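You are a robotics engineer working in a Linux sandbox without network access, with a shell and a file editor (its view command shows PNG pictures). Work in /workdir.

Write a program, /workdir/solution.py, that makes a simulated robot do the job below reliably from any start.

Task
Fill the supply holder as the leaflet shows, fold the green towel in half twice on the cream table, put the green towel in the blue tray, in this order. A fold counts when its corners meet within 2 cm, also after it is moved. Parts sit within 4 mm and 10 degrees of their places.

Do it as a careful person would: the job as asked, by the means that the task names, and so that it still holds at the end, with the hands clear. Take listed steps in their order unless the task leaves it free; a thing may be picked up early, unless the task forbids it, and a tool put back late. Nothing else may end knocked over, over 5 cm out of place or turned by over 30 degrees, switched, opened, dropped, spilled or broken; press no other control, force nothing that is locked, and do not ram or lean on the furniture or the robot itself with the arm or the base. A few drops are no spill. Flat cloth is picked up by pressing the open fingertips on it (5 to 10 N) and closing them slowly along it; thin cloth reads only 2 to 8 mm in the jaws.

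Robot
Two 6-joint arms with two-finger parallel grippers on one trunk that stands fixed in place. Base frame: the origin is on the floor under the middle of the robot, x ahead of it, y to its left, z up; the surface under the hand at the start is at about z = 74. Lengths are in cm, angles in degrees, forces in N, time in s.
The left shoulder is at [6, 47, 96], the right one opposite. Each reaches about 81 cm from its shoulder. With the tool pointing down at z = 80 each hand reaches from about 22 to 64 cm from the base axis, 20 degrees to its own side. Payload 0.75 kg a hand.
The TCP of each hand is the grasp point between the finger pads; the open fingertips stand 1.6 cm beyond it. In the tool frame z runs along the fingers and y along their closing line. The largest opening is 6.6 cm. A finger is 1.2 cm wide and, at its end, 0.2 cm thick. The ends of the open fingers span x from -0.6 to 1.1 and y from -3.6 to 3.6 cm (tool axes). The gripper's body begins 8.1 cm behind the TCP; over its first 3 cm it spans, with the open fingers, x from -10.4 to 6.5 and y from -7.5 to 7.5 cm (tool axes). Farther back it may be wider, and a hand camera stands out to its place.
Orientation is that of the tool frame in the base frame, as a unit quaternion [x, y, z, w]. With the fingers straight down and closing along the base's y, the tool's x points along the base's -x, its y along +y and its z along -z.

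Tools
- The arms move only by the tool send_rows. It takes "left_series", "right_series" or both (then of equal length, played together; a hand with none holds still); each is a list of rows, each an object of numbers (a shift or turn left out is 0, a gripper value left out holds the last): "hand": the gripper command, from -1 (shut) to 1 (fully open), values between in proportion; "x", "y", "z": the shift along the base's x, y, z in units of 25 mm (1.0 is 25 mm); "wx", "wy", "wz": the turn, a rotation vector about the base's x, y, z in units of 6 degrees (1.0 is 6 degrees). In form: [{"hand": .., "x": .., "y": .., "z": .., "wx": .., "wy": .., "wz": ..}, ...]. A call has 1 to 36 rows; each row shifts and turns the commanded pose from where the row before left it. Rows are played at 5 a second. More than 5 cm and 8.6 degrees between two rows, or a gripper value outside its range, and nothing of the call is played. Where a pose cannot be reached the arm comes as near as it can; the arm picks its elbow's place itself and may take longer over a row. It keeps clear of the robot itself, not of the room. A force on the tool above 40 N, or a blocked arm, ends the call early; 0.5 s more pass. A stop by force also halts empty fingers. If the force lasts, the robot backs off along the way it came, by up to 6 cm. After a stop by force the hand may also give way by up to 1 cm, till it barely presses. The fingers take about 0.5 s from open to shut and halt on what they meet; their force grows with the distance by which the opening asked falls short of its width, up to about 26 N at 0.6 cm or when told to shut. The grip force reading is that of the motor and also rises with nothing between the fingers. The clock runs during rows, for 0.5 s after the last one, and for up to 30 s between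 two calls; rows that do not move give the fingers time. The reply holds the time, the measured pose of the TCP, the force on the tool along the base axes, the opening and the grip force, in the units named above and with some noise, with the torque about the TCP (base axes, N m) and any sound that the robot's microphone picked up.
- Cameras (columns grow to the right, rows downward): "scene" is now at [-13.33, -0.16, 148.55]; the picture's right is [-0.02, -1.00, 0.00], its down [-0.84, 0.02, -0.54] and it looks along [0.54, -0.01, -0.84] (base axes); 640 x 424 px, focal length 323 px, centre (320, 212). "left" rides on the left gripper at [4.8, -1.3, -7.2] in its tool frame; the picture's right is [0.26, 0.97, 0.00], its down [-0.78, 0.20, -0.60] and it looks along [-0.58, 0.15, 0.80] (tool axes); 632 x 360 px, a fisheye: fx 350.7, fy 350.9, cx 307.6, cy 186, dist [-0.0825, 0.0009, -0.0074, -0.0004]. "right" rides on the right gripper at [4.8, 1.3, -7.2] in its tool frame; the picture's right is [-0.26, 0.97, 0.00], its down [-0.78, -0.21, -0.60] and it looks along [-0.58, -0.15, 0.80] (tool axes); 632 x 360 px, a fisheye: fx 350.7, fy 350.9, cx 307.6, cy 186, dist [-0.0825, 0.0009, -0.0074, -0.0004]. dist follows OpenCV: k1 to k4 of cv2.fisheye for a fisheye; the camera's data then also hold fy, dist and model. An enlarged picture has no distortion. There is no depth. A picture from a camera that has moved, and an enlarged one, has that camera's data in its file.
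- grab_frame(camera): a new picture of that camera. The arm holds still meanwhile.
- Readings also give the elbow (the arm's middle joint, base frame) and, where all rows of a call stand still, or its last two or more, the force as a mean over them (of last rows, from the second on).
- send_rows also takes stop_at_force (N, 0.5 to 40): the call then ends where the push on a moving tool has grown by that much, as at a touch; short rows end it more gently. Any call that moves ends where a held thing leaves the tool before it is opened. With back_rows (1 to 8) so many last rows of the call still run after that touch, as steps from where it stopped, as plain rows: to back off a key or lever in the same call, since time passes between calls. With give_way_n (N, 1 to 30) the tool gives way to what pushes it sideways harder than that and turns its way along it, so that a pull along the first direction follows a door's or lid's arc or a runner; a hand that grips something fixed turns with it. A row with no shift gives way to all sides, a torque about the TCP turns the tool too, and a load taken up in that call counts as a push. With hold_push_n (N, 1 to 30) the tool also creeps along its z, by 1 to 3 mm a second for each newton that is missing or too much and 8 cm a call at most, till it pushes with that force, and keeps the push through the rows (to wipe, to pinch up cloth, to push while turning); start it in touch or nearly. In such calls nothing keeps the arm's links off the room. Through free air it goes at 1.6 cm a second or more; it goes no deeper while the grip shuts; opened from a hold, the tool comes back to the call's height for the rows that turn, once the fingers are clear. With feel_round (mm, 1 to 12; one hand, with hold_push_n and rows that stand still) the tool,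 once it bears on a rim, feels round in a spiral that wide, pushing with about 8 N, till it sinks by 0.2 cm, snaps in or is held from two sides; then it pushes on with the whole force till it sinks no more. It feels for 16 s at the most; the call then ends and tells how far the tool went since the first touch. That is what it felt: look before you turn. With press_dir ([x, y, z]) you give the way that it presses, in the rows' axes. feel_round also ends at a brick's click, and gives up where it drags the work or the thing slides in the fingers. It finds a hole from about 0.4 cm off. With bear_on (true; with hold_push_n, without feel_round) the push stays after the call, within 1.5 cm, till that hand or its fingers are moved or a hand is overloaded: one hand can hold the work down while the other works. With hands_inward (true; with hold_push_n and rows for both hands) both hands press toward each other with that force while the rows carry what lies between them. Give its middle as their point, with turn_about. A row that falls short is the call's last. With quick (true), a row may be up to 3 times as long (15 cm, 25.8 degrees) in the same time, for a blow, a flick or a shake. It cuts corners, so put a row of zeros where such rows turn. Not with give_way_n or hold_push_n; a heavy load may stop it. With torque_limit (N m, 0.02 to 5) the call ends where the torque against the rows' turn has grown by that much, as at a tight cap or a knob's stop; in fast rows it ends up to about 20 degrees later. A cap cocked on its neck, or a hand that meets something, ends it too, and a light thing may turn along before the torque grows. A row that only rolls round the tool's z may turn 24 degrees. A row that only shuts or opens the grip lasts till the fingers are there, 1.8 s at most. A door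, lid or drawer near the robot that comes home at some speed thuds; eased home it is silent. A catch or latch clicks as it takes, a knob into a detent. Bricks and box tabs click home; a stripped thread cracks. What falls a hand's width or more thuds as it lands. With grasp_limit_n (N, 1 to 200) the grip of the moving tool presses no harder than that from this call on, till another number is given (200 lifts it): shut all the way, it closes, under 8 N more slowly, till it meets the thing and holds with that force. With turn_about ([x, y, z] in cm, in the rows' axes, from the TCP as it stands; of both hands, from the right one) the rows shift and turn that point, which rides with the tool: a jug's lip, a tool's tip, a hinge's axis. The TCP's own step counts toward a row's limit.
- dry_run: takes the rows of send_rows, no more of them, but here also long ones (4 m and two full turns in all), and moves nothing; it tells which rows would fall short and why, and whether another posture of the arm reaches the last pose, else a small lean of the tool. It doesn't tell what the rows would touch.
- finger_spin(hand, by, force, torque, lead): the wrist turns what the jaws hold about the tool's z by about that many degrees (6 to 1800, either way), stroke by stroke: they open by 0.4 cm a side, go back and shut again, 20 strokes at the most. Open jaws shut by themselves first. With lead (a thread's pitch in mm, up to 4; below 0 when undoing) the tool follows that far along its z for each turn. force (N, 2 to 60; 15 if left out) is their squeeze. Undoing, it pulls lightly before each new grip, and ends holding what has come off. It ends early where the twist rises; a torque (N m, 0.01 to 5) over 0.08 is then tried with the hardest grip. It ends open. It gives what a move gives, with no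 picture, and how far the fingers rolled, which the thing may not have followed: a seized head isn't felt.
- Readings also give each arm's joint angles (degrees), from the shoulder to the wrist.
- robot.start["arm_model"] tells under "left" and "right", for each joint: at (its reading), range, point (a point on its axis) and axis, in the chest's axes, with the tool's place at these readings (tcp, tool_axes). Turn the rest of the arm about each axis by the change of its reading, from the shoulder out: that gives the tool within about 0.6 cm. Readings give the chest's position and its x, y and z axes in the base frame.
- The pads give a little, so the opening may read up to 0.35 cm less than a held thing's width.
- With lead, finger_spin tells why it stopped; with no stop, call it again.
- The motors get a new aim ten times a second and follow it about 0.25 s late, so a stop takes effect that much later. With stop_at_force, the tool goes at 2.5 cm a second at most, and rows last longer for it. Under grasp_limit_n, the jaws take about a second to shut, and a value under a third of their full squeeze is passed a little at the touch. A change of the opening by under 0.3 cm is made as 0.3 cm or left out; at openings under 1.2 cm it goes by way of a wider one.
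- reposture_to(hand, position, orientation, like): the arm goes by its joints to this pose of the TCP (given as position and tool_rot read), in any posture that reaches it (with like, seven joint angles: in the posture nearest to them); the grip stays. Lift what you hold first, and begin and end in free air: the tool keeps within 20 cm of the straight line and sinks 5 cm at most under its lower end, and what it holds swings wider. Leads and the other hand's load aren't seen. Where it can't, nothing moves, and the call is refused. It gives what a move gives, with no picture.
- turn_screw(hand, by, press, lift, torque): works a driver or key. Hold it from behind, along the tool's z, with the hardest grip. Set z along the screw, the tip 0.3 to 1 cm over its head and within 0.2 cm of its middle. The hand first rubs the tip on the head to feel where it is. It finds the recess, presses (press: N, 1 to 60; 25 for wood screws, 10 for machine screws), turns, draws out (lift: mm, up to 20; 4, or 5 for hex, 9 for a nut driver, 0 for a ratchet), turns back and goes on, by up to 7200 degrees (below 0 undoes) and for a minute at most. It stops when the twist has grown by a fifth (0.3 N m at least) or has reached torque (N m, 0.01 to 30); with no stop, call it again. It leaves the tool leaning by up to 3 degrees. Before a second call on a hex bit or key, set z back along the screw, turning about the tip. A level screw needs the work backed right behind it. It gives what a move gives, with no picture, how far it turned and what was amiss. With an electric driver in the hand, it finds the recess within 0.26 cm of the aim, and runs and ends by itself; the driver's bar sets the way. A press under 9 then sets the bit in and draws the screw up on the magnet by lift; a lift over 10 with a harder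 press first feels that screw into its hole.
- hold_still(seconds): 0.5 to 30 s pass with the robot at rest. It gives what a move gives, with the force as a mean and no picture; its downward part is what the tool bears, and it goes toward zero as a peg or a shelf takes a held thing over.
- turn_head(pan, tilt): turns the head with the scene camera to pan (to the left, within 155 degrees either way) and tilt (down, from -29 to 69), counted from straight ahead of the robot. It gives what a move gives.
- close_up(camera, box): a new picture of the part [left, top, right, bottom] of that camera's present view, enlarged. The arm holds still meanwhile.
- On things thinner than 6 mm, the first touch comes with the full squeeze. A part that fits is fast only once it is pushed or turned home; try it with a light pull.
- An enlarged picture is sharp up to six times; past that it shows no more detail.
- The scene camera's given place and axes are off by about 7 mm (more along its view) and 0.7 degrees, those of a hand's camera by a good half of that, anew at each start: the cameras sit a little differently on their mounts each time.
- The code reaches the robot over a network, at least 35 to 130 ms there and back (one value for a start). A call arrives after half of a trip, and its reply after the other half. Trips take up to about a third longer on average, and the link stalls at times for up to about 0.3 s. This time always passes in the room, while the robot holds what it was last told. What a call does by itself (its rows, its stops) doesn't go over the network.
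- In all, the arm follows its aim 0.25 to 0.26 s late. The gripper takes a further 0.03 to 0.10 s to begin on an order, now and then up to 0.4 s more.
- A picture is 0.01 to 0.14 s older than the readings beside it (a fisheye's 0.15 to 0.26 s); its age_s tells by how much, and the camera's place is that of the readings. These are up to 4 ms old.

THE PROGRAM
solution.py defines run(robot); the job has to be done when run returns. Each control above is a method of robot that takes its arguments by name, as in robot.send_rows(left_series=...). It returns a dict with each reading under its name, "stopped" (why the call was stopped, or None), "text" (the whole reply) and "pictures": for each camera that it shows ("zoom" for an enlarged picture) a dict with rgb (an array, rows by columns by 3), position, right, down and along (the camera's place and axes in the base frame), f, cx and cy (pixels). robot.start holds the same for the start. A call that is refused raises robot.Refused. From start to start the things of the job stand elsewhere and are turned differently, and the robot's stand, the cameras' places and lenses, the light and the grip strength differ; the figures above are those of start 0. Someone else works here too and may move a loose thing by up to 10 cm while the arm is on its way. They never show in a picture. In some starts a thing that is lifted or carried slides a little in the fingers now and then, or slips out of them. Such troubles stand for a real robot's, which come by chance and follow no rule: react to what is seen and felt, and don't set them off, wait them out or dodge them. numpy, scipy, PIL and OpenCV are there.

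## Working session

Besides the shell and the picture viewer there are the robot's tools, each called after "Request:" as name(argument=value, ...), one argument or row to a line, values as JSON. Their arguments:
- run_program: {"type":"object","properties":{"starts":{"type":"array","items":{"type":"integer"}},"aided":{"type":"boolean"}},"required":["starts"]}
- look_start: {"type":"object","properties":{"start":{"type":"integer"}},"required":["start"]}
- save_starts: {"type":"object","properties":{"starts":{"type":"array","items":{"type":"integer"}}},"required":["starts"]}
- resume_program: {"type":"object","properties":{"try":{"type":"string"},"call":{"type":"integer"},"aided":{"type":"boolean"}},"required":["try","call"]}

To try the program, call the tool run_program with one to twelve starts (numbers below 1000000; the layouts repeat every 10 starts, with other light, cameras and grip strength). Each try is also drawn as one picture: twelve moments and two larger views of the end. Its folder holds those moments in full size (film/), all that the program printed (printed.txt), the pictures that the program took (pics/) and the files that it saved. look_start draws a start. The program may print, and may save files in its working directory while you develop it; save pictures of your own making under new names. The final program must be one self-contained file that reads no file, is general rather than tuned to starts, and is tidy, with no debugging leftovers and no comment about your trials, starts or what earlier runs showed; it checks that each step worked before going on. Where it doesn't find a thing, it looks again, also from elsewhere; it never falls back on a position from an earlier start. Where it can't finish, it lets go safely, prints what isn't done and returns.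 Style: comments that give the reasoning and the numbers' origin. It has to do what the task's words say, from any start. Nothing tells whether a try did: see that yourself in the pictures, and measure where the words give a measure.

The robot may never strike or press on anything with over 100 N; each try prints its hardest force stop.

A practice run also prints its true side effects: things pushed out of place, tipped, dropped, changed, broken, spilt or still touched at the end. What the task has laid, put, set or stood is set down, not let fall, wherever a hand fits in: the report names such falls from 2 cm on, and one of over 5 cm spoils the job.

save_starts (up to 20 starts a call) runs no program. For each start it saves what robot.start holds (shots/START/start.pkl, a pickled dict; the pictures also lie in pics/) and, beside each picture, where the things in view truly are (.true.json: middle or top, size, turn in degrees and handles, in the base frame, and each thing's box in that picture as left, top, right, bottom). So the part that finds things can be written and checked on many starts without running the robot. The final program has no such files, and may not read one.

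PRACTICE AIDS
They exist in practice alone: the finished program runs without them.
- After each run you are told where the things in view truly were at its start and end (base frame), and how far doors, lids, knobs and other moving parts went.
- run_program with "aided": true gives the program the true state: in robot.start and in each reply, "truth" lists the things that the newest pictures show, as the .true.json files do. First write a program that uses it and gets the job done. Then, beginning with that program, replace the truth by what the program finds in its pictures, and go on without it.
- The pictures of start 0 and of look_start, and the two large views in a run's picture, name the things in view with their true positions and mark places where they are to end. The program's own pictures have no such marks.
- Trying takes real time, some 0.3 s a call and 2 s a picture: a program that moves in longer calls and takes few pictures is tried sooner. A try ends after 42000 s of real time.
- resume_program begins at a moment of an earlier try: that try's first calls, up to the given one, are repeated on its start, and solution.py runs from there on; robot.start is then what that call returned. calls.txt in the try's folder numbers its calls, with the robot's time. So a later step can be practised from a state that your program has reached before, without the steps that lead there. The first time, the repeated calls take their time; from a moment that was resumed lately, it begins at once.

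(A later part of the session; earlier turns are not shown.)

```bash
cd /workdir && cat src/10_geometry.py src/30_calib.py
```

```text
import copy
import itertools

import cv2
import numpy as np
from scipy.optimize import least_squares, linear_sum_assignment
from scipy.spatial.transform import Rotation

TABLE = 74.0                       # height of the table top (task text)
AHEAD, LEFT, UP = np.eye(3)
DOWN = np.diag([-1.0, 1.0, -1.0])  # fingers straight down, closing along y
TIP = 1.6                          # open fingertips beyond the TCP (task text)
FULL = 6.6                         # the largest opening (task text)


class Trouble(Exception):
    """A step did not work and cannot be mended."""


class Setback(Exception):
    """An attempt did not work; the hand is empty and free to try again."""


# ---------------------------------------------------------------- geometry

def rot(degrees):
    """Rotation matrix of a rotation vector in degrees."""
    return Rotation.from_rotvec(np.asarray(degrees, float), degrees=True).as_matrix()


def rotvec(matrix):
    return Rotation.from_matrix(matrix).as_rotvec(degrees=True)


def unit(v):
    v = np.asarray(v, float)
    return v / (np.linalg.norm(v, axis=-1, keepdims=True) + 1e-12)


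def norm(v):
    return np.linalg.norm(v, axis=-1)


def heading(v):
    return np.degrees(np.arctan2(v[1], v[0]))


def at(xy, z):
    """The point(s) xy at height z."""
    xy = np.asarray(xy, float)[..., :2]
    return np.concatenate([xy, np.full(xy.shape[:-1] + (1,), float(z))], axis=-1)


def sample(image, uv, outside=0):
    """Bilinear look-up of an image at an array of pixel places."""
    flat = np.nan_to_num(np.asarray(uv, np.float32).reshape(-1, 2), nan=-9).clip(-9, 30000)
    rows = np.pad(flat, ((0, -len(flat) % 1024), (0, 0))).reshape(-1, 1024, 2)  # remap limits its width
    out = cv2.remap(image, rows, None, cv2.INTER_LINEAR, borderValue=(outside,) * 3)
    return out.reshape((-1,) + image.shape[2:])[:len(flat)].reshape(np.shape(uv)[:-1] + image.shape[2:])


def blur(image, sigma):
    return cv2.GaussianBlur(image.astype(np.float32), (0, 0), sigma)


def disc(radius):
    size = 2 * int(round(radius)) + 1
    return cv2.getStructuringElement(cv2.MORPH_ELLIPSE, (size, size))


class View:
    """A picture with its camera (pinhole or fisheye)."""

    def __init__(self, picture):
        self.rgb = np.ascontiguousarray(picture["rgb"], np.uint8)
        self.pos = np.array(picture["position"], float)
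        u, _, vt = np.linalg.svd(np.column_stack([picture[k] for k in ("right", "down", "along")]))
        self.axes = u @ vt
        self.focal = np.array([picture["f"], picture.get("fy", picture["f"])], float)
        self.centre = np.array([picture["cx"], picture["cy"]], float)
        self.size = np.array(self.rgb.shape[1::-1])
        self.dist = np.array(picture["dist"], float) if picture.get("model") == "fisheye" else None
        self.maps = {}  # colour maps, made when first needed

    def _bend(self, angle):
        return angle * (1 + sum(k * angle ** (2 * i + 2) for i, k in enumerate(self.dist)))

    def project(self, points):
        c = (np.asarray(points, float) - self.pos) @ self.axes
        if self.dist is None:
            return self.centre + self.focal * c[..., :2] / np.maximum(c[..., 2:], 1e-3)
        r = norm(c[..., :2])[..., None] + 1e-9
        angle = np.minimum(np.arctan2(r, c[..., 2:]), 1.3)  # the lens model folds back beyond this
        return self.centre + self.focal * c[..., :2] * self._bend(angle) / r

    def rays(self, uv):
        m = (np.asarray(uv, float) - self.centre) / self.focal
        if self.dist is None:
            return unit(at(m, 1)) @ self.axes.T
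        r = norm(m)[..., None] + 1e-9
        angles = np.linspace(0, 1.3, 400)
        angle = np.interp(r, self._bend(angles), angles)
        return np.concatenate([m / r * np.sin(angle), np.cos(angle)], axis=-1) @ self.axes.T

    def on_plane(self, uv, z):
        """Where the pixels' rays meet the level plane at height z."""
        d = self.rays(uv)
        return self.pos + d * (z - self.pos[2]) / np.minimum(d[..., 2:], -1e-3)

    def inside(self, uv, margin=0):
        return np.all((uv >= margin) & (uv <= self.size - 1 - margin), axis=-1)

    def moved(self, change, pivot):
        """This view with its camera turned about pivot (change[:3], degrees) and shifted (change[3:])."""
        view, turn = copy.copy(self), rot(change[:3])
        view.axes = turn @ self.axes
        view.pos = pivot + turn @ (self.pos - pivot) + change[3:]
        return view


class Plan:
    """A square grid over a level rectangle, for looking at the table straight from above."""

    def __init__(self, low, high, cell, z):
        self.low, self.cell, self.z = np.array(low, float)[:2], cell, z
        self.shape = tuple(np.ceil((np.array(high)[:2] - self.low) / cell).astype(int))[::-1]
        self.points = self.place(np.dstack(np.meshgrid(np.arange(self.shape[1]), np.arange(self.shape[0]))))

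    def place(self, ij):
        return at(self.low + np.asarray(ij) * self.cell, self.z)

    def index(self, points):
        return (np.asarray(points)[..., :2] - self.low) / self.cell

    def draw(self, view, image):
        return sample(image, view.project(self.points))

# ---------------------------------------------------------------- where the hands truly are

def greenness(rgb):
    """How far green exceeds both other colours: about 0.16 on the towel's checks, 0 on table and tray."""
    c = blur(rgb, 0.7)
    return np.clip((c[..., 1] - np.maximum(c[..., 0], c[..., 2])) / (c.sum(2) + 30), 0, 1)


def finger_mask(arm, view, margin=9):
    """The pixels of a hand picture that the fingers or the lens's dark corners may hide."""
    mask = np.zeros(view.rgb.shape[:2], np.uint8)
    for rings in finger_rings(arm.width):
        uv = view.project(view.tcp + rings @ view.tool.T)
        for near, far in zip(uv, uv[1:]):
            cv2.fillConvexPoly(mask, cv2.convexHull(np.vstack([near, far]).astype(np.int32)), 1)
    pixels = np.dstack(np.meshgrid(np.arange(view.size[0]), np.arange(view.size[1])))
    return cv2.dilate(mask | (norm(pixels - view.centre) > 312), disc(margin))


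def find_mount(arm, views):
    """The hand camera's true less given place, from where the open fingertips show; None if they don't.

    The views have different backgrounds, so only the black fingers are dark in all of them.
    """
    view = views[-1]
    tips = view.tcp + np.array([[0.6, s * (arm.width / 2 + 0.06), TIP] for s in (-1, 1)]) @ view.tool.T
    value, seen = np.max([blur(v.rgb, 1.0).max(2) for v in views], axis=0), []
    for tip, side in zip(tips, (-1, 1)):
        expected = view.project(tip)
        u, v = view.project(tip + view.tool @ [0.0, side * 0.9, -2.6]).astype(int)  # well inside that finger
        dark = (value < 1.4 * np.percentile(value[v - 15:v + 16, u - 15:u + 16], 40) + 20).astype(np.uint8)
        labels = cv2.connectedComponents(dark & cv2.dilate(cv2.morphologyEx(dark, cv2.MORPH_OPEN, disc(4)), disc(4)))[1]
        finger = np.bincount(labels[v - 15:v + 16, u - 15:u + 16].ravel(), minlength=2)[1:].argmax() + 1
        pixels = np.argwhere(labels == finger)[:, ::-1]
        pixels = pixels[norm(pixels - expected) < 55]
        if len(pixels) < 100:
            return None
        outward = unit(view.project(tip + view.tool @ [0.1, -side * 0.04, 0]) - expected)
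        seen.append(pixels[np.argsort(pixels @ outward)[-3:]].mean(0))
    fit = least_squares(lambda d: (view.project(tips - view.tool @ d) - seen).ravel(), np.zeros(3))
    return fit.x if np.abs(fit.fun).max() < 3 and norm(fit.x) < 1.8 else None


def match_towel(view, mask, plan, pattern, span):
    """Move a hand camera till its picture of the flat towel matches pattern (greenness on plan).

    All turns up to span degrees are tried, since the checks repeat. Returns (correlation, change).
    """
    uv = np.dstack(np.meshgrid(np.arange(6, view.size[0] - 6, 4), np.arange(4, view.size[1] - 4, 4))).reshape(-1, 2)
    uv = uv[(mask[uv[:, 1], uv[:, 0]] == 0) & (view.rays(uv)[:, 2] < -0.55)]
    rays, green, tcp = view.rays(uv), greenness(view.rgb), view.tcp

    def standard(values):
        return (values - values.mean(-1, keepdims=True)) / (values.std(-1, keepdims=True) + 1e-6)

    def hits(change, every):
        turn = rot(change[:3])
        origin, d = tcp + turn @ (view.pos - tcp) + change[3:], rays[::every] @ turn.T
        return plan.index(origin + d * (plan.z - origin[2]) / d[:, 2:])

    def refine(change, reference, seen, every):
        def misfit(x):
            return standard(sample(reference, hits(x, every))) - seen

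        def slopes(x):  # wide differences: the look-up resolves 1/32 pixel only
            return np.column_stack([(misfit(x + e) - misfit(x - e)) / (2 * e.max())
                                    for e in np.diag([0.1] * 3 + [0.03] * 3)])
        fit = least_squares(misfit, change, slopes, loss="soft_l1", f_scale=0.5, max_nfev=25, x_scale=[3] * 3 + [1] * 3)
        return 1 - np.mean(fit.fun ** 2) / 2, fit.x

    coarse, seen = blur(pattern, 0.35 / plan.cell), standard(sample(blur(green, 4), uv[::5]))
    shifts = np.array(list(itertools.product(np.arange(-2, 2.1), repeat=2)))
    candidates = []
    for turn in itertools.product(np.arange(-span, span + 0.1, 2), repeat=3):
        scores = standard(sample(coarse, hits(np.r_[turn, 0, 0, 0], 5) + shifts[:, None] / plan.cell)) @ seen
        candidates.append((scores.max(), np.r_[turn, shifts[scores.argmax()], 0]))
    candidates.sort(key=lambda c: -c[0])
    _, best = max((refine(c, coarse, seen, 5) for _, c in candidates[:8]), key=lambda c: c[0])
    return refine(best, blur(pattern, 0.1 / plan.cell), standard(sample(blur(green, 1), uv)), 1)


def sight_towel(arm, towel):
    """Learn the arm's error here from a hand picture of the flat towel. False if the towel doesn't match."""
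    view = arm.look()
    check_unmoved(arm.rig, towel.view, towel.outline, "green", "towel")
    score, change = match_towel(view, finger_mask(arm, view), towel.plan, towel.pattern, 3 if arm.sightings else 9)
    if score > 0.8:
        arm.correct(change)
    log('sight',arm.side,round(score,2),change) #DEV
    return score > 0.8


def first_sighting(arm, towel):
    """Find the hand camera's mount and then the arm's error, over the middle of the flat towel."""
    views = []
    for ahead, aside in ((-7, 2), (-10, 5), (-10, 12), (-5, 8), (-12, 0)):
        arm.go(arm.reachable(towel.middle + [ahead, arm.sign * aside, 0], 14, DOWN), speed=17, opening=FULL)
        if arm.mount is None:
            views.append(arm.look())
            arm.mount = find_mount(arm, views) if len(views) > 1 else None
            log('mount',arm.side,len(views),arm.mount) #DEV
        if arm.mount is not None and sight_towel(arm, towel):
            return
    if not sight_towel(arm, towel):
        raise Setback(f"the {arm.side} hand's camera does not recognise the towel")


def sight_thing(arm, view, thing, span, others=()):
    """Learn the arm's error here, up to about span cm, from a fixed thing's edges in a hand picture."""
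    mask = finger_mask(arm, view)
    start = rough_shift(view, thing, span, others, mask)
    spread = np.array([1.5, 1.5, 1.5, 0.5, 0.5, 0.4]) * span
    change, share = align(view, thing, spread, (12, 8, 5, 3, 2, 2), view.tcp, start, others, mask)
    log(' thing',type(thing).__name__,change,round(share,2),len(seen_edges(view,thing,others,mask)[0])) #DEV
    keep(view,[thing.moved(change,view.tcp)]+list(others[-1:]),others[:-1],mask) #DEV
    if share > 0.4:
        arm.correct(-change)
    return share > 0.4


def check_unmoved(rig, before, points, colour, name):
    """Someone else may have moved the thing round these points since the scene picture before was taken.
    Its colour then shows where there was none; a hand that is now in the way only hides some of it."""
    plan = Plan(points.min(0) - 2.5, points.max(0) + 2.5, 0.2, TABLE)
    now = rig.zoom(block(plan.points[0, 0], plan.points[-1, -1]))
    was = cv2.dilate(plan.draw(before, colour_map(before, colour)), disc(2)) > 0.1
    new = (plan.draw(now, colour_map(now, colour)) > 0.7) & ~was & before.inside(before.project(plan.points))
    log('  new',name,round(new.sum()*plan.cell**2,1)) #DEV
    if new.sum() * plan.cell ** 2 > 8:
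        raise Setback(f"the {name} has been moved")
```

```bash
cd /workdir && cat src/40_survey.py src/50_fill.py
```

```text
# ---------------------------------------------------------------- finding the things

WORK_AREA = ([15, -65], [100, 65])                # the table top as far as the arms reach, and some more
OVERVIEW = [[22, 56, TABLE], [22, -50, TABLE], [90, 60, TABLE + 14], [90, -50, TABLE]]
HEAD_VIEWS = [(5, 50), (20, 46), (-10, 54)]       # pan and tilt; the first shows all of WORK_AREA
TOWEL_SIZE = np.array([28.0, 40.0])               # flat, along x and y (measured in the scene camera's pictures)


class Leaflet(Solid):
    """The leaflet as an obstacle: a sheet on its foot line, leaning back by at least 15 degrees."""

    def __init__(self, left, right):
        back = np.cross(unit(left - right), UP)
        super().__init__((left + right) / 2, np.column_stack([back, unit(left - right), UP]) @ rot([0, 15, 0]))
        self.half = norm(left - right) / 2

    def gap(self, points):
        return box_gap(points, [0, -self.half, -5], [20, self.half, 29])


def block(low, high):
    """The eight corners of a box."""
    return np.array(list(itertools.product(*zip(low, high))), float)


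def rectangles(view, colour, z, size):
    """Patches of a colour that might be a level rectangle of this size (long, short), the likeliest first:
    the middle of each, and axes with x along its long side."""
    plan, found = Plan(*WORK_AREA, 0.3, z), []
    for contour in blobs(plan.draw(view, colour_map(view, colour)) > 0.4, close=2, least=0.4 * np.prod(size) / 0.09):
        middle, sides, angle = cv2.minAreaRect(contour)
        misfit = norm(np.log(np.sort(sides)[::-1] * plan.cell / size)) + 1 - cv2.contourArea(contour) / np.prod(sides)
        yaw = angle + (90 if sides[1] > sides[0] else 0)
        found.append((misfit, at(plan.place(middle), TABLE), rot([0, 0, (yaw + 90) % 180 - 90])))
    return [f[1:] for f in sorted(found, key=lambda f: f[0]) if f[0] < 1.0]


def fit_in_scene(view, thing):
    """The thing moved to where a scene picture shows it, and the share of its edges found there.

    Its known size tells its distance, so its height over the table shows the camera's own error.
    """
    start = rough_shift(view, thing, 1.6)
    change, share = align(view, thing, [0.5, 0.5, 6, 2, 2, 1.5], (12, 8, 6, 4, 3, 2), start=start)
    return thing.moved(change, thing.pos), share


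def find_holder(rig, overview):
    size = [Holder.WIDTH, Holder.DEPTH]
    for middle, _ in rectangles(overview, "wood", TABLE + 1, size)[:3]:
        view = rig.zoom(middle + block([-11, -15, 0], [11, 15, 4]))
        for middle, axes in rectangles(view, "wood", TABLE + 1, size)[:1]:
            ways = [axes @ rot([0, 0, turn]) for turn in (90, -90)]
            holder, share = max((fit_in_scene(view, Holder(middle - way[:, 0] * size[1] / 2, way)) for way in ways),
                                key=lambda fit: fit[1])
            if share > 0.5:
                return holder
    return None


def find_tray(rig, overview):
    for middle, _ in rectangles(overview, "blue", TABLE + 2, 2 * Tray.HALF + 1)[:2]:
        view = rig.zoom(middle + block([-19, -16, 0], [19, 16, 4]))
        for middle, axes in rectangles(view, "blue", TABLE + 2, 2 * Tray.HALF + 1)[:1]:
            tray, share = fit_in_scene(view, Tray(middle, axes))
            if share > 0.4:
                return tray
    return None


def find_table_edge(rig, overview):
    """x of the table's near edge in front of the robot, or of as much of it as the robot's stand lets be seen."""
    plan = Plan([15, -22], [60, 22], 0.25, TABLE)
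    top = cv2.morphologyEx((plan.draw(overview, colour_map(overview, "cream")) > 0.5).astype(np.uint8), cv2.MORPH_OPEN, disc(1))
    return plan.low[0] + plan.cell * np.percentile(top.argmax(1)[top.any(1)], 30) if top.any() else None


def read_panel(view, contour):
    """If the patch is the leaflet's drawing of the filled holder from above: which part is at which seat."""
    hull = cv2.convexHull(contour)
    corners = cv2.approxPolyDP(hull, 0.04 * cv2.arcLength(hull, True), True)[:, 0].astype(np.float32)
    if len(corners) != 4 or cv2.contourArea(contour) < 0.85 * cv2.contourArea(hull):
        return None
    corners = corners[[np.argmax(corners @ way) for way in ([-1, 1], [1, 1], [1, -1], [-1, -1])]]
    half, depth = Holder.WIDTH / 2, Holder.DEPTH   # the drawing has the pockets at the bottom, the pegs at the top
    to_picture = cv2.getPerspectiveTransform(np.float32([[0, half], [0, -half], [depth, -half], [depth, half]]), corners)
    seats = Holder.PEGS + Holder.POCKETS
    match = np.zeros((len(PARTS), len(seats)))
    for (i, part), (j, seat) in itertools.product(enumerate(PARTS), enumerate(seats)):
        on_peg = j < len(Holder.PEGS)
        if on_peg == part.name.endswith("spool") and (on_peg or part.radius < seat[2]):
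            circle = ring([*seat[:2], 0], 0.3 if part.top_radius < 1 else 0.72 * part.radius)[:, :2]
            uv = cv2.perspectiveTransform(circle[None].astype(np.float32), to_picture)[0]
            shade = sample(colour_map(view, part.colour), uv)
            if part.colour == "orange":   # the bottle's white shoulder is larger than its cap, and not like wood
                uv = cv2.perspectiveTransform(ring([*seat[:2], 0], 1.15)[None, :, :2].astype(np.float32), to_picture)[0]
                shade = np.minimum(sample(colour_map(view, "white") + colour_map(view, "cream"), uv), 1)
            match[i, j] = shade.mean()
    chosen = linear_sum_assignment(-match)
    if np.sort(match[chosen])[1] < 0.4 or match[chosen].min() == 0:   # five clear ones also settle the sixth
        return None
    return {PARTS[i].name: seats[j] for i, j in zip(*chosen)}


def find_leaflet(rig, overview):
    """The seat of each part as the leaflet shows it, and the leaflet itself; None if it cannot be read."""
    def drawings(view, least):
        for contour in blobs(colour_map(view, "wood") > 0.3, close=1, least=least):
            shape = filled(cv2.convexHull(contour), view.rgb.shape)
            size = np.sqrt(shape.sum())
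            around = cv2.dilate(shape, disc(0.15 * size + 1)) > cv2.dilate(shape, disc(0.05 * size))
            if colour_map(view, "white")[around].mean() > 0.4:
                yield contour

    found = list(drawings(overview, 60))
    if not found:
        return None
    view = rig.zoom(overview.on_plane(np.vstack(found), TABLE), margin=18)
    pixels = view.rgb.reshape(-1, 3)
    view.maps["table"] = np.median(pixels[pixels.min(1) > np.median(pixels.min(1))], axis=0) * CREAM / PAPER
    for contour in drawings(view, 1000):
        seats = read_panel(view, contour)
        if seats:
            sheet = max(blobs(colour_map(view, "white") > 0.5, close=3),
                        key=lambda c: cv2.pointPolygonTest(c, contour.mean(0), True))
            ground = view.on_plane(sheet, TABLE)
            hull = ground[cv2.convexHull(ground[:, :2].astype(np.float32), returnPoints=False)[:, 0]]
            sides = list(zip(hull, np.roll(hull, -1, axis=0)))   # anticlockwise: the near ones run from left to right
            start, end = max(sides, key=lambda side: side[0][1] - side[1][1])
            way = unit(end - start)
            foot = (ground - start)[np.abs((ground - start) @ np.cross(UP, way)) < 2] @ way
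            return seats, Leaflet(start + foot.min() * way, start + foot.max() * way)
    return None


class Towel:
    """The towel as a scene picture shows it from above: its green pattern, its outline, and the outline's
    corners (near left, near right, far right, far left)."""

    def __init__(self, view, rough):
        self.view, self.plan = view, Plan(rough.min(0) - 12, rough.max(0) + 12, 0.1, TABLE + 0.1)
        self.pattern = self.plan.draw(view, greenness(view.rgb))
        checks = filled(blobs(self.pattern > 0.05, close=10)[0], self.plan.shape)
        # Its pale stripes reach up to 0.7 cm beyond the green checks, and are a tenth greener than the table.
        top = blur(self.plan.draw(view, view.rgb), 0.8) + 2
        tint = np.log(top[..., 1] / top[..., 0])
        bare = self.plan.draw(view, colour_map(view, "cream")) * (1 - cv2.dilate(checks, disc(9)))
        tint -= blur(tint * bare, 20) / (blur(bare, 20) + 1e-6)
        cloth = checks | (tint > 0.06) & (top.min(2) > 30) & cv2.dilate(checks, disc(7))
        self.outline = self.plan.place(blobs(cv2.morphologyEx(cloth, cv2.MORPH_OPEN, disc(1)), close=10)[0])
        self.middle = (self.outline.min(0) + self.outline.max(0)) / 2
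        angle = cv2.minAreaRect(self.outline[:, :2].astype(np.float32))[2]
        self.axes = rot([0, 0, (angle + 45) % 90 - 45])
        ways = np.array([[-1, 1, 0], [-1, -1, 0], [1, -1, 0], [1, 1, 0]]) @ self.axes.T
        self.corners = self.outline[np.argmax(self.outline @ ways.T, axis=0)]
        self.size = np.ptp(np.percentile(self.outline @ self.axes, [8, 92], axis=0), axis=0)[:2]

    def edge(self, point, way, half=1.2):
        """Where a path 2 * half wide through point, going that way, leaves the towel."""
        offsets = self.outline - at(point, self.plan.z)
        along = offsets[np.abs(offsets @ np.cross(UP, way)) < half] @ way
        return at(point, TABLE) + way * along.max()


def find_towel(rig, overview):
    plan = Plan(*WORK_AREA, 0.3, TABLE)
    for contour in blobs(plan.draw(overview, colour_map(overview, "green")) > 0.4, close=4, least=60 / 0.09)[:1]:
        rough = plan.place(contour)
        return Towel(rig.zoom(block(rough.min(0) - [3, 3, 0], rough.max(0) + [3, 3, 2])), rough)
    return None


def look_for(rig, finder, what, overview=None):
    """Run a finder on a picture of the table; failing that, clear the view and try with the head turned."""
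    found = finder(rig, overview or rig.zoom(OVERVIEW))
    for head in HEAD_VIEWS if found is None else ():
        rig.park()
        rig.aim_head(*head)
        found = finder(rig, rig.zoom(OVERVIEW))
        if found is not None:
            if head != HEAD_VIEWS[0]:
                rig.aim_head(*HEAD_VIEWS[0])
            break
    if found is None:
        raise Trouble(f"cannot find {what}")
    return found


def level_scene(rig, holder, tray, eye):
    """Correct the scene camera, along its view and about the forward axis, so that both things stand on the table."""
    places = np.array([holder.world([Holder.DEPTH / 2, 0, 0]), tray.pos])
    along = unit(SCENE_PIVOT - eye)
    slopes = np.c_[np.radians(places[:, 1] - SCENE_PIVOT[1]), [along[2]] * 2]
    roll, shift = np.linalg.solve(slopes.T @ slopes + np.diag([0.1, 0.02]), slopes.T @ (TABLE - places[:, 2]))
    rig.scene_error = np.r_[roll, 0, 0, shift * along]
    return [thing.moved(rig.scene_error, SCENE_PIVOT).levelled() for thing in (holder, tray)]


def locate(view, part, feet, others=(), mask=None, lift=0.0):
    """The part standing at the best of these places, or None. lift is how far its height may be off."""
    part = part.posed(part.pos, np.eye(3))
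    foot, score = best_foot(view, part, feet, mask)
    if score < 0.55:
        return None
    part = part.posed(foot, np.eye(3))
    pixels = view.focal[0] / norm(foot - view.pos)   # per cm
    reaches = [max(k * pixels, 2) for k in (0.4, 0.25, 0.15, 0.08, 0.05)]
    change, share = align(view, part, [0, 0, 0, 0.5, 0.5, lift], reaches, others=others, mask=mask)
    return part.moved(change, foot) if share > 0.35 else None


def area(middle, half, z, cell=0.5):
    """A list of places on a level grid round middle."""
    return Plan(middle[:2] - half, middle[:2] + half + cell, cell, z).points.reshape(-1, 3)

# ---------------------------------------------------------------- filling the holder

PAD = np.array([0.12, 0.0, 0.7])   # the middle of the finger pads, tool axes
GRIP = 20                          # N: holds the parts against the push into their seats and spares the bottle


class Filler:
    """Puts the parts into the holder with the left hand."""

    def __init__(self, rig, holder, leaflet, seats):
        self.rig, self.arm, self.holder, self.leaflet, self.seats = rig, rig.left, holder, leaflet, seats
        self.parts = {}      # by name, where last seen
        self.seated = set()

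    def seat(self, part):
        """Where the part's foot belongs."""
        return self.holder.world([*self.seats[part.name][:2], Holder.FLOOR])

    def others(self, part):
        return [p for name, p in self.parts.items() if name != part.name]

    def survey(self):
        """Find the parts on the table, with the hands parked."""
        view = self.rig.zoom(self.holder.pos + block([-26, -16, 0], [16, 24, 6]))
        feet = area(self.holder.pos, 28, TABLE)
        feet = feet[view.inside(view.project(feet))]
        for part in PARTS:
            if part.name not in self.seated:
                found = locate(view, part, feet)
                log(part.name,found and found.pos) #DEV
                if found:
                    self.parts[part.name] = found
                else:
                    self.parts.pop(part.name, None)

    def calibrate(self):
        """Learn the left arm's error: roughly from the towel's checks, then from the holder itself."""
        self.survey()
        first_sighting(self.arm, look_for(self.rig, find_towel, "the towel"))
        self.arm.go((self.holder.world([0, 0, 12]), tool(0, 10)))
        if not sight_thing(self.arm, self.arm.look(), self.holder, 1.4, list(self.parts.values())):
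            raise Setback("the left hand's camera does not recognise the holder")

    @staticmethod
    def grip_height(part):
        """Of the pads over the part's foot: the fingertips have to stay above the rail when it is in a pocket."""
        return 1.9 if part.name.endswith("spool") else 2.7

    @staticmethod
    def opening(part):
        return min(2 * part.radius + 2.0, 6.5)

    def grasp_pose(self, part, foot, axes):
        return foot + UP * self.grip_height(part) - axes @ PAD, axes

    @staticmethod
    def clearance(pose, points, obstacles):
        return min(thing.distance(pose[0] + points @ pose[1].T).min() for thing in obstacles)

    def plans(self, part):
        """Tool axes for picking the part up and for setting it down, the roomiest pairs first.

        Both have the same lean, so that the part stays upright; a lean also gives reach.
        """
        obstacles, found = self.others(part) + [self.holder, self.leaflet], []
        front = heading(self.holder.axes[:, 0])
        for lean in (10, 15, 20, 25, 0):
            choices = []
            for foot, opening, yaws in ((part.pos, self.opening(part), range(-100, 101, 10)),
                                        (self.seat(part), 2 * part.radius + 0.9, range(-40, 41, 10))):
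                poses = {yaw: self.grasp_pose(part, foot, tool(front + yaw, lean)) for yaw in yaws}
                choices.append([(min(self.clearance(pose, hand_points(opening), obstacles), 1.0) - 0.004 * abs(yaw), pose[1])
                                for yaw, pose in poses.items() if self.arm.reaches(pose[0] + UP * 5, pose[1])])
            found += [(min(a, b) + 0.3 * (a + b) - 0.01 * abs(lean - 10), pick, place)
                      for (a, pick), (b, place) in itertools.product(*choices)]
        found.sort(key=lambda plan: -plan[0])
        log('plans',[(round(s,2),rotvec(a@DOWN.T).round(),rotvec(b@DOWN.T).round()) for s,a,b in found[:1]]) #DEV
        return [plan[1:] for plan in found]

    def travel(self, pos, axes, held=None, opening=None):
        """Up, across and down, no higher than is needed to clear the things on the way by 1.5 cm."""
        now, now_axes = self.arm.pose()
        points, obstacles = hand_points(opening or self.arm.width), list(self.parts.values())
        if held:
            points = np.vstack([points, held.world(ring([0, 0, 0], held.radius, 1.0)[:, :3]), held.pos])
            obstacles = self.others(held)
        turn, shares = rotvec(axes @ now_axes.T), np.linspace(0, 1, int(norm(pos - now)) + 4)
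        way = np.vstack([at(now + t * (pos - now), 0) + points @ (rot(t * turn) @ now_axes).T for t in shares])
        height = min(now[2], pos[2])
        while min(thing.distance(way + UP * height).min() for thing in obstacles + [self.holder]) < 1.5:
            height += 0.5
        stopped = self.arm.go((at(now, max(height, now[2])), now_axes), (at(pos, max(height, pos[2])), axes), (pos, axes),
                              speed=17, opening=opening)
        log(' travel',round(height-TABLE,1),self.arm.pose()[0]-pos,stopped) #DEV
        self.check_grip(held)
        if norm(self.arm.pose()[0] - pos) > 2:   # the high corner of the way was just out of reach
            self.arm.go((pos, axes), speed=10)

    def check_grip(self, held):
        if held and abs(self.arm.width - 2 * held.radius) > 0.8:
            raise Setback(f"the {held.name} is not in the fingers")

    def sight_held(self, view, held):
        """The held part in tool axes, from a hand picture; None if it doesn't show where it should."""
        part = held.posed(view.tcp + view.tool @ held.pos, view.tool @ held.axes)
        mask = finger_mask(self.arm, view, 5)
        pivot = part.world([0, 0, self.grip_height(part)])
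        change, share = align(view, part, [3, 3, 0, 0.3, 0.3, 0.3], (20, 14, 9, 6, 4, 3, 2), pivot, others=[self.holder], mask=mask)
        part = part.moved(change, pivot)
        log(' held',change,round(share,2),part.axes[:,2]) #DEV
        return part.posed(view.tool.T @ (part.pos - view.tcp), view.tool.T @ part.axes)

    def in_room(self, held):
        tcp, axes = self.arm.pose()
        return held.posed(tcp + axes @ held.pos, axes @ held.axes)

    def hover(self, part):
        """Get the open hand over the part, following it if it has been moved. Returns it as seen from there
        and the tool axes for picking it up and for setting it down."""
        for _ in range(3):
            pick, place = self.plans(part)[0]
            above = at(self.grasp_pose(part, part.pos, pick)[0], TABLE + part.height + 3.5)
            self.travel(above, pick, opening=self.opening(part))
            view = self.arm.look()
            mask = finger_mask(self.arm, view)
            seen = locate(view, part, area(part.pos, 11, TABLE), self.others(part) + [self.holder], mask, lift=0.4)
            log(' seen',seen and seen.pos-part.pos) #DEV
            keep(view,[seen or part],[],mask) #DEV
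            if seen is None:
                break
            if norm(seen.pos - part.pos) < 1.5:
                return seen, pick, place
            part = self.parts[part.name] = seen.levelled()
        raise Setback(f"the {part.name} is no longer where it was")

    def pick(self, part):
        """Take the part up; returns it in tool axes, and the tool axes for setting it down."""
        arm = self.arm
        seen, pick, place = self.hover(part)
        pos, _ = self.grasp_pose(part, seen.pos, pick)
        arm.go((at(pos, arm.pose()[0][2] - 1), pick), (pos + UP, pick), speed=10)
        arm.go((pos, pick), speed=5)
        miss = pos - arm.pose()[0]
        log(' at',miss) #DEV
        if norm(miss[:2]) > 0.2:
            arm.nudge(PAD, miss)
        tcp, axes = arm.pose()
        arm.grip(0, rows=5, grasp_limit_n=GRIP)
        log(' grip',arm.width,arm.pose()[0]-pos) #DEV
        held = seen.posed(axes.T @ (seen.pos - tcp) * [1, 0, 1], axes.T)
        self.check_grip(held)
        return held, place

    def sight(self, held):
        view = self.arm.look()
        held = self.sight_held(view, held)
        sight_thing(self.arm, view, self.holder, 0.6, self.others(held) + [self.in_room(held)])
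        log(' foot',self.in_room(held).pos-self.seat(held),'true',tfoot(self.rig,held)) #DEV
        return held

    def lower(self, held, rim):
        """Steer the part down into its seat in small steps, till it bears on something.

        The seats leave 0.17 cm of room a side. The arm is soft, so the push is gentle as long as the command
        is no more than 0.6 cm ahead of the part; on the rim, it then drops in as soon as it is steered right.
        """
        seat, ahead, stalls = self.seat(held), 0.0, 0
        for _ in range(22):
            miss = self.in_room(held).pos - seat
            over, off = miss[2] - rim, norm(miss[:2])
            if over > 0.7:
                down = over - 0.4
            elif over > -0.3:
                down = 0.3 if off < 0.12 + 0.3 * max(over, 0) or over < 0.1 else 0.0
            else:
                down = np.clip(miss[2] + 0.2, 0.3, 0.6)
            down = min(down, max(0.6 - ahead, 0) if over < 0.15 else 9)
            stalls += ahead > 0.45
            log('   step',miss,round(down,2),round(ahead,2),self.arm.reading('force')) #DEV
            if miss[2] < 0.1 or stalls > (0 if miss[2] < 0.4 else 4):
                return
            self.arm.nudge(held.pos, -miss * (0.8 if off > 0.06 else 0), down)
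            self.check_grip(held)
            sunk = miss[2] - (self.in_room(held).pos - seat)[2]
            ahead = max(ahead + down - sunk, 0) if over - sunk < 0.15 else 0.0

    def place(self, held, axes):
        arm, seat = self.arm, self.seat(held)
        rim = (Holder.PEG_TOP if held.name.endswith("spool") else Holder.RAIL_TOP) - Holder.FLOOR
        self.travel(seat + UP * (rim + 1.7) - axes @ held.pos, axes, held)
        held = self.sight(held)
        for _ in range(5):
            part = self.in_room(held)
            if norm((part.pos - seat)[:2]) > 0.8 or part.axes[2, 2] < 0.997 or part.pos[2] < seat[2] + rim + 0.3:
                tcp, now = arm.pose()
                axes = rot(np.degrees(np.cross(part.axes[:, 2], UP))) @ now
                pos = seat + UP * (rim + 1.0) - axes @ held.pos
                arm.go((at(tcp, pos[2] + 0.8), now), (pos + 0.8 * UP, axes), (pos, axes), speed=6)
                held = self.sight(held)
            self.lower(held, rim)
            held = self.sight(held)
            if self.in_room(held).pos[2] < seat[2] + 0.4:
                break
            log(' RETRY') #DEV
        arm.grip(2 * held.radius + 0.9, rows=3)
        tcp, now = arm.pose()
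        arm.go((tcp + UP * (held.height - self.grip_height(held) + 2.5), now), speed=10)
        self.parts[held.name] = held.posed(seat, np.eye(3))
        self.seated.add(held.name)

    def fetch(self, part, fresh):
        if next(fresh, True):
            self.survey()
        if part.name not in self.parts:
            raise Setback(f"cannot find the {part.name}")
        self.place(*self.pick(self.parts[part.name]))

    def fill(self):
        for part in PARTS:
            log('==',part.name) #DEV
            persist(self.rig, self.fetch, part, iter([False]), tries=4)
        self.rig.withdraw()
        view = self.rig.zoom(self.holder.world(block([-2, -12, 0], [14, 12, 8])))
        for part in PARTS:
            seen = locate(view, part, area(self.seat(part), 2, self.seat(part)[2]), self.others(part) + [self.holder])
            log('CHECK',part.name,seen and seen.pos-self.seat(part),tfoot(self.rig,part)) #DEV
```

```bash
cd /workdir && cat dev/devlib.py dev/exp38.py dev/mock.py dev/cs.sh build.sh; ls runs | tail -30; grep -n "def sweep" -A42 runs/064_*/solution.py | head -70
```

```text
# ---- dev helpers
import pickle as _pickle
LOG=open('log.txt','w')
np.set_printoptions(precision=2,suppress=True,linewidth=200)
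import time as _time
_T0=_time.time()
def log(*a): print(f'[{_time.time()-_T0:.0f}]',*a,file=LOG,flush=True)
def truth(rig,name):
    for t in rig.state.get('truth',[]):
        if t['name']==name: return t
def st(arm):
    p,R=arm.pose()
    return f"{arm.side} t={arm.rig.state['t']} p={p} w={rotvec(R@DOWN.T)} F={arm.reading('force')} width={arm.width} gf={arm.reading('gripper_force')}"
def fold_err(rig):
    t=truth(rig,'green towel');c=np.array(t['own_corners']);return f"L {c[3]-c[0]} R {c[2]-c[1]} open {t['lies_open']} top {t['top_z']}"
def tipof(a):
    p,R=a.pose(); return p+TIP*R[:,2]
_K=[0]
def keep(view,things,others=(),mask=None):
    im=view.rgb.copy()
    if mask is not None: im[mask>0]=im[mask>0]//2+np.uint8([40,0,0])
    for t in things:
        for a in seen_edges(view,t,others,mask)[1]: cv2.circle(im,(int(a[0]*16),int(a[1]*16)),11,(0,255,255),-1,cv2.LINE_AA,4)
    _K[0]+=1; cv2.imwrite(f'k{_K[0]:03d}.jpg',im[:,:,::-1])
def tpart(rig,name):
    t=next((t for t in rig.state.get('truth',[]) if all(w in t['name'] for w in name.split())),None)
    return t and (t['centre'],t['tilt'])
def tfoot(rig,part):
    t=next((t for t in rig.state.get('truth',[]) if all(w in t['name'] for w in part.name.split())),None)
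    return t and (np.array(t['centre'])-[0,0,part.height/2+74.8],t['tilt'])

def cs(rig,shot=None):
    if shot is not None: rig.zoom(shot+block([-17,-22,0],[17,22,5]))
    t=truth(rig,'green towel')
    if not t: return 'no truth'
    c=np.array(t['own_corners']);return f"{(c[0]).round(1).tolist()}+{(c[1:]-c[0]).round(1).tolist()} max {norm(c[:,None]-c[None]).max():.1f} top {t['top_z']}"
def keept(t):
    im=t.plan.draw(t.view,t.view.rgb)[90:-90,90:-90].copy()
    for a in t.plan.index(t.outline[::3])-90: im[int(np.clip(a[1],0,im.shape[0]-1)),int(np.clip(a[0],0,im.shape[1]-1))]=(255,0,0)
    _K[0]+=1; cv2.imwrite(f'k{_K[0]:03d}.jpg',np.rot90(im.transpose(1,0,2),2)[:,:,::-1])

def snap(rig,name,p,r=12):
    v=rig.zoom(p+block([-r,-r,0],[r,r,3])); _K[0]+=1; cv2.imwrite(f'k{_K[0]:03d}.jpg',v.rgb[:,:,::-1]); log('SNAP',name,_K[0],cs(rig),round(rig.right.width,2),tipof(rig.right))
def savecal(rig,**k):
    _pickle.dump(dict(k,arms=[{n:getattr(a,n,None) for n in ('sightings','weights','mount','model')} for a in (rig.left,rig.right)],err=rig.scene_error,frame={n:(v if n!='rgb' else None) for n,v in rig.frame.__dict__.items()}),open('cal.pkl','wb'))
def loadcal(robot):
    import base64
    c=_pickle.loads(base64.b64decode(CAL)); st0=dict(robot.start); st0['arm_model']={s:d['model'] for s,d in zip(('left','right'),c['arms'])}
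    class R: start=st0
    rig=Rig(R); rig.robot=robot
    for a,d in zip((rig.left,rig.right),c['arms']): a.__dict__.update(d)
    rig.scene_error=c['err']; rig.frame=View.__new__(View); rig.frame.__dict__.update(c['frame'])
    return rig,c
def corners(rig):
    t=truth(rig,'green towel'); return np.array(t['own_corners']) if t else np.zeros((4,3))
SKIP_FILL=False
def shot(arm,name):
    v=arm.view(arm.rig.call("grab_frame",camera=arm.side)["pictures"][arm.side]); _K[0]+=1
    im=v.rgb[:,:,::-1].copy(); cv2.putText(im,f'{name} {arm.width:.2f}',(200,20),0,.6,(255,0,255),2); cv2.imwrite(f'k{_K[0]:03d}.jpg',im); log('SHOT',name,_K[0],arm.width,tipof(arm),cs(arm.rig))
def saveview(a,name):
    v=a.view(a.rig.call('grab_frame',camera=a.side)['pictures'][a.side]); _pickle.dump({k:x for k,x in v.__dict__.items() if k!='maps'},open(f'{name}_{a.side}.pkl','wb'))
def draw(robot,**k):
    rng=np.random.default_rng(int(abs(robot.start['left_position'][0]*1e4+robot.start['pictures']['scene']['rgb'].sum())))
    return {n:v[rng.integers(len(v))] for n,v in k.items()}
def pat(rig,spots,z=1.0):
    arm=rig.right; pack=look_for(rig,find_towel,'towel'); c=pack.corners
    for a,b in spots:
        p=c[1]+a*AHEAD+b*unit(c[0]-c[1]); R=tool(90)
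        arm.go(tips(p,9,R),tips(p,4,R),speed=17,opening=0.3); arm.go(tips(p,z,R),speed=5); log('  pat',tipof(arm),arm.reading('force')); arm.go(tips(p,7,R),speed=12)
    rig.park(); snap(rig,'PATTED',pack.middle)
def after(*a): pass
def cloth_only():
    global SKIP_FILL; SKIP_FILL=True
    def cal(s):
        first_sighting(s.arm,look_for(s.rig,find_towel,'towel')); s.rig.park()
    Filler.calibrate=cal
def rel(rig):
    t=truth(rig,'blue tray'); c=corners(rig)
    return (c[0]-t['centre'])[:2] if t else None
_run=run
def after(self,tray,pose):
    arm=self.rig.right; way,side=tray.axes.T[:2]
    for y in (-3.8,2):
        p=tray.pos-6.3*way+y*side; R=pose(p,1,90)[1]
        arm.go(tips(p,12,R),tips(p,4.5,R),speed=17,opening=0.4)
        arm.go(tips(p,1.1,R),speed=5); log('  pat',tipof(arm)-at(p,TABLE),arm.reading('force'))
        arm.go(tips(p,6,R),speed=10); arm.go(tips(p-[6,8,0],18,R),speed=17); snap(self.rig,'PAT',tray.pos)
    self.rig.park()
def run(robot):
    global P; cloth_only()
    P=draw(robot,short=[3.0],z=[1.7,3.5,3.5],n=[2]); P['n']=8 if P['z']<2 else 2; log('VAR',P)
    _run(robot)
"""Smoke test of solution.py's cloth steps with a kinematic dummy robot (no physics)."""
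import pickle,os,copy,sys,numpy as np
from scipy.spatial.transform import Rotation as Ro
src=open('/workdir/solution.py').read(); start=pickle.load(open('/workdir/shots/1/start.pkl','rb'))
os.makedirs('/tmp/mock',exist_ok=True); os.chdir('/tmp/mock')
G={'__name__':'sol'}; exec(compile(src,'solution.py','exec'),G)
class Robot:
    class Refused(Exception): pass
    def __init__(s):
        s.start=start; s.st={k:copy.deepcopy(v) for k,v in start.items() if k!='pictures'}; s.n=0
        s.st['truth']=[dict(name='green towel',own_corners=np.zeros((4,3)).tolist(),top_z=75,lies_open=1),dict(name='blue tray',centre=[45,-33,75])]
    def reply(s,**k): s.n+=1; return dict(s.st,stopped=None,text='',**k)
    def send_rows(s,left_series=None,right_series=None,**o):
        for side,rows in (('left',left_series),('right',right_series)):
            if rows is None: continue
            assert 1<=len(rows)<=36,len(rows)
            for r in rows:
                d=np.array([r.get(k,0) for k in 'xyz'])*2.5; w=np.array([r.get(k,0) for k in('wx','wy','wz')])*6
                assert np.isfinite(d).all() and np.linalg.norm(d)<=5 and np.linalg.norm(w)<=8.6,(d,w)
                s.st[side+'_position']=(s.st[side+'_position']+d).tolist()
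                s.st[side+'_tool_rot']=(Ro.from_rotvec(np.radians(w))*Ro.from_quat(s.st[side+'_tool_rot'])).as_quat().tolist()
                if 'hand' in r: assert -1<=r['hand']<=1; s.st[side+'_grip_width']=max(0.6,(r['hand']+1)*3.3)
        return s.reply()
    def dry_run(s,**k): return s.reply()
    def hold_still(s,**k): return s.reply()
    def turn_head(s,**k): return s.reply()
    def grab_frame(s,camera): return s.reply(pictures={camera:start['pictures'][camera]})
    def close_up(s,camera,box): return s.reply(pictures={'zoom':start['pictures'][camera]})
real=G['Folder'].find
G['Folder'].find=lambda self,size,what,*a,**k: G['look_for'](self.rig,G['find_towel'],'towel')
G['sight_towel']=G['sight_thing']=lambda *a,**k: True
G['first_sighting']=G['check_unmoved']=lambda *a,**k: None
G['Arm'].rows=lambda self,steps:[G['row'](s) for s in steps]
G['Folder'].check_stowed=lambda s: None
def survey(rig):
    rig.aim_head(0,55); ov=rig.zoom(G['OVERVIEW']); tray=G['look_for'](rig,G['find_tray'],'tray')
    class F:
        def __init__(s): s.arm,s.rig=rig.left,rig
        def calibrate(s): pass
        def fill(s): pass
    return F(),G['Folder'](rig,30,tray)
G['survey']=survey
r=Robot(); G['run'](r); print('mock ok, calls',r.n)
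#!/bin/bash
# compact cloth summary: cs.sh NNN [pattern]
for d in runs/$1_*; do echo "== ${d#runs/} $(grep VAR $d/log.txt | cut -d' ' -f3- | tr -d "'{}")"; grep -E "${2:-SEEN folded|closing|shut \[|SNAP|SETBACK|TROUBLE}" $d/log.txt | sed 's/array//g; s/SEEN folded twice \[[^]]*\] \[[^]]*\]/S2/; s/SEEN folded once \[[^]]*\] \[[^]]*\]/S1/; s/^\[[0-9]*\] *//; s/, /,/g; s/  */ /g' | uniq | cut -c1-${3:-140}; done
#!/bin/bash
# build.sh final | [CAL=file.pkl] build.sh [extra dev files...]: concatenates the sources into solution.py
cd /workdir
if [ "$1" = final ]; then cat src/*.py | python3 -c "
import sys
ded=None
for l in sys.stdin:
    ind=len(l)-len(l.lstrip())
    if l.rstrip().endswith('#DEV'):
        if l.split('#DEV')[0].rstrip().endswith(':'): ded=ind
        continue
    if ded is not None and l.strip() and ind>ded: l=l[4:]
    else: ded=None
    sys.stdout.write(l)" > solution.py
else cat src/*.py dev/devlib.py "$@" > solution.py; fi
if [ -n "$CAL" ]; then echo "CAL='$(base64 -w0 $CAL)'" >> solution.py; fi
python3 -c "import ast;ast.parse(open('solution.py').read())"
063_start222
063_start223
064_start214
064_start216
064_start219
064_start223
065_start223
065_start230
065_start231
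065_start232
065_start233
065_start235
065_start237
065_start238
066_start223
066_start230
066_start231
066_start235
066_start237
066_start244
066_start246
066_start249
067_start223
067_start230
067_start231
067_start235
067_start237
067_start244
067_start246
067_start249
runs/064_start214/solution.py:1359:    def sweep(self, seen, edge, inward, axes, opening, layers, shove=0.0, extra=0.0):
runs/064_start214/solution.py-1360-        """Gather all layers at an edge: the outer finger slides on the bare table and pushes them against the
runs/064_start214/solution.py-1361-        inner one, which stands still on them. Pinched from above, only the top layer would come.
runs/064_start214/solution.py-1362-
runs/064_start214/solution.py-1363-        The hand first shoves that much farther, which brings the layers' ends level with each other.
runs/064_start214/solution.py-1364-        """
runs/064_start214/solution.py-1365-        arm, across = self.rig.right, np.cross(inward, UP)
runs/064_start214/solution.py-1366-        tilts = np.minimum(np.degrees(np.arctan2((layers + layers // 4) * LAYER, np.linspace(opening, 0, 12))), 8)
runs/064_start214/solution.py-1367-        point, axes = edge + inward * (opening / 2 - 0.7), rot(across * tilts[0]) @ axes
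runs/064_start214/solution.py-1368-        arm.go(tips(point, 5.5, axes), speed=17, opening=opening)
runs/064_start214/solution.py-1369-        check_unmoved(self.rig, seen.view, seen.outline, "green", "towel")
runs/064_start214/solution.py-1370-        self.touch_down({arm: (point, axes)}, opening)
runs/064_start214/solution.py-1371-        turns = (np.diff(tilts) + extra / 3 * (np.arange(11) < 3))[:, None] * across
runs/064_start214/solution.py-1372-        shifts = (opening / 22 + shove / 3 * (np.arange(11) < 3))[:, None] * inward
runs/064_start214/solution.py-1373-        steps = np.hstack([turns, shifts + np.cross(np.radians(turns), UP * TIP)])
runs/064_start214/solution.py-1374-        self.close([arm], opening, 0.15, steps)
runs/064_start214/solution.py-1375-
runs/064_start214/solution.py-1376-    def look(self, low, high):
runs/064_start214/solution.py-1377-        """What shows of the towel between these two corners on the table."""
runs/064_start214/solution.py-1378-        box = block(at(low, TABLE), at(high, TABLE + 3))
runs/064_start214/solution.py-1379-        return Towel(self.rig.zoom(box), box)
runs/064_start214/solution.py-1380-
runs/064_start214/solution.py-1381-    def find(self, size, what):
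runs/064_start214/solution.py-1382-        """The towel, which should now be about this long along x and y."""
runs/064_start214/solution.py-1383-        towel = look_for(self.rig, find_towel, "the towel")
runs/064_start214/solution.py-1384-        log('SEEN',what,towel.size,towel.corners[:,:2].ravel(),cs(self.rig)); keept(towel) #DEV
runs/064_start214/solution.py-1385-        if np.abs(towel.size - size).max() > 3.5:
runs/064_start214/solution.py-1386-            raise Trouble(f"the towel does not lie {what}: it measures {towel.size[0]:.0f} by {towel.size[1]:.0f} cm")
runs/064_start214/solution.py-1387-        return towel
runs/064_start214/solution.py-1388-
runs/064_start214/solution.py-1389-    def pinch(self):
runs/064_start214/solution.py-1390-        """Pinch the flat towel on its long middle line, 3 cm from each end. Returns both (point, tool axes)."""
runs/064_start214/solution.py-1391-        right, towel = self.rig.right, self.find(TOWEL_SIZE, "flat")
runs/064_start214/solution.py-1392-        first_sighting(right, towel)
runs/064_start214/solution.py-1393-        for y in (-3, -15):   # the right arm's postures in the two later grasps
runs/064_start214/solution.py-1394-            xy = (max(self.near + 6, towel.middle[0] - 8), towel.middle[1] + y)
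runs/064_start214/solution.py-1395-            right.go(right.reachable(xy, 14, DOWN), right.reachable(xy, 9, DOWN), speed=17)
runs/064_start214/solution.py-1396-            sight_towel(right, towel)
runs/064_start214/solution.py-1397-        ends = (towel.corners[0] + towel.corners[3]) / 2, (towel.corners[1] + towel.corners[2]) / 2
runs/064_start214/solution.py-1398-        along, goals = unit(ends[0] - ends[1]), {}
runs/064_start214/solution.py-1399-        for arm, end in zip(self.arms, ends):   # the half degree takes the excess load off the nearer finger
runs/064_start214/solution.py-1400-            goals[arm] = end - arm.sign * 3 * along, rot(0.5 * along) @ tool(heading(along) - 90 - arm.sign * 90)
runs/064_start214/solution.py-1401-        self.rig.move({arm: [tips(point, 14, axes), tips(point, 7, axes)] for arm, (point, axes) in goals.items()}, 17, PINCH)
--
runs/064_start216/solution.py:1359:    def sweep(self, seen, edge, inward, axes, opening, layers, shove=0.0, extra=0.0):
runs/064_start216/solution.py-1360-        """Gather all layers at an edge: the outer finger slides on the bare table and pushes them against the
runs/064_start216/solution.py-1361-        inner one, which stands still on them. Pinched from above, only the top layer would come.
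runs/064_start216/solution.py-1362-
runs/064_start216/solution.py-1363-        The hand first shoves that much farther, which brings the layers' ends level with each other.
runs/064_start216/solution.py-1364-        """
runs/064_start216/solution.py-1365-        arm, across = self.rig.right, np.cross(inward, UP)
runs/064_start216/solution.py-1366-        tilts = np.minimum(np.degrees(np.arctan2((layers + layers // 4) * LAYER, np.linspace(opening, 0, 12))), 8)
runs/064_start216/solution.py-1367-        point, axes = edge + inward * (opening / 2 - 0.7), rot(across * tilts[0]) @ axes
runs/064_start216/solution.py-1368-        arm.go(tips(point, 5.5, axes), speed=17, opening=opening)
runs/064_start216/solution.py-1369-        check_unmoved(self.rig, seen.view, seen.outline, "green", "towel")
runs/064_start216/solution.py-1370-        self.touch_down({arm: (point, axes)}, opening)
runs/064_start216/solution.py-1371-        turns = (np.diff(tilts) + extra / 3 * (np.arange(11) < 3))[:, None] * across
runs/064_start216/solution.py-1372-        shifts = (opening / 22 + shove / 3 * (np.arange(11) < 3))[:, None] * inward
runs/064_start216/solution.py-1373-        steps = np.hstack([turns, shifts + np.cross(np.radians(turns), UP * TIP)])
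runs/064_start216/solution.py-1374-        self.close([arm], opening, 0.15, steps)
runs/064_start216/solution.py-1375-
runs/064_start216/solution.py-1376-    def look(self, low, high):
runs/064_start216/solution.py-1377-        """What shows of the towel between these two corners on the table."""
runs/064_start216/solution.py-1378-        box = block(at(low, TABLE), at(high, TABLE + 3))
runs/064_start216/solution.py-1379-        return Towel(self.rig.zoom(box), box)
runs/064_start216/solution.py-1380-
runs/064_start216/solution.py-1381-    def find(self, size, what):
runs/064_start216/solution.py-1382-        """The towel, which should now be about this long along x and y."""
runs/064_start216/solution.py-1383-        towel = look_for(self.rig, find_towel, "the towel")
runs/064_start216/solution.py-1384-        log('SEEN',what,towel.size,towel.corners[:,:2].ravel(),cs(self.rig)); keept(towel) #DEV
```

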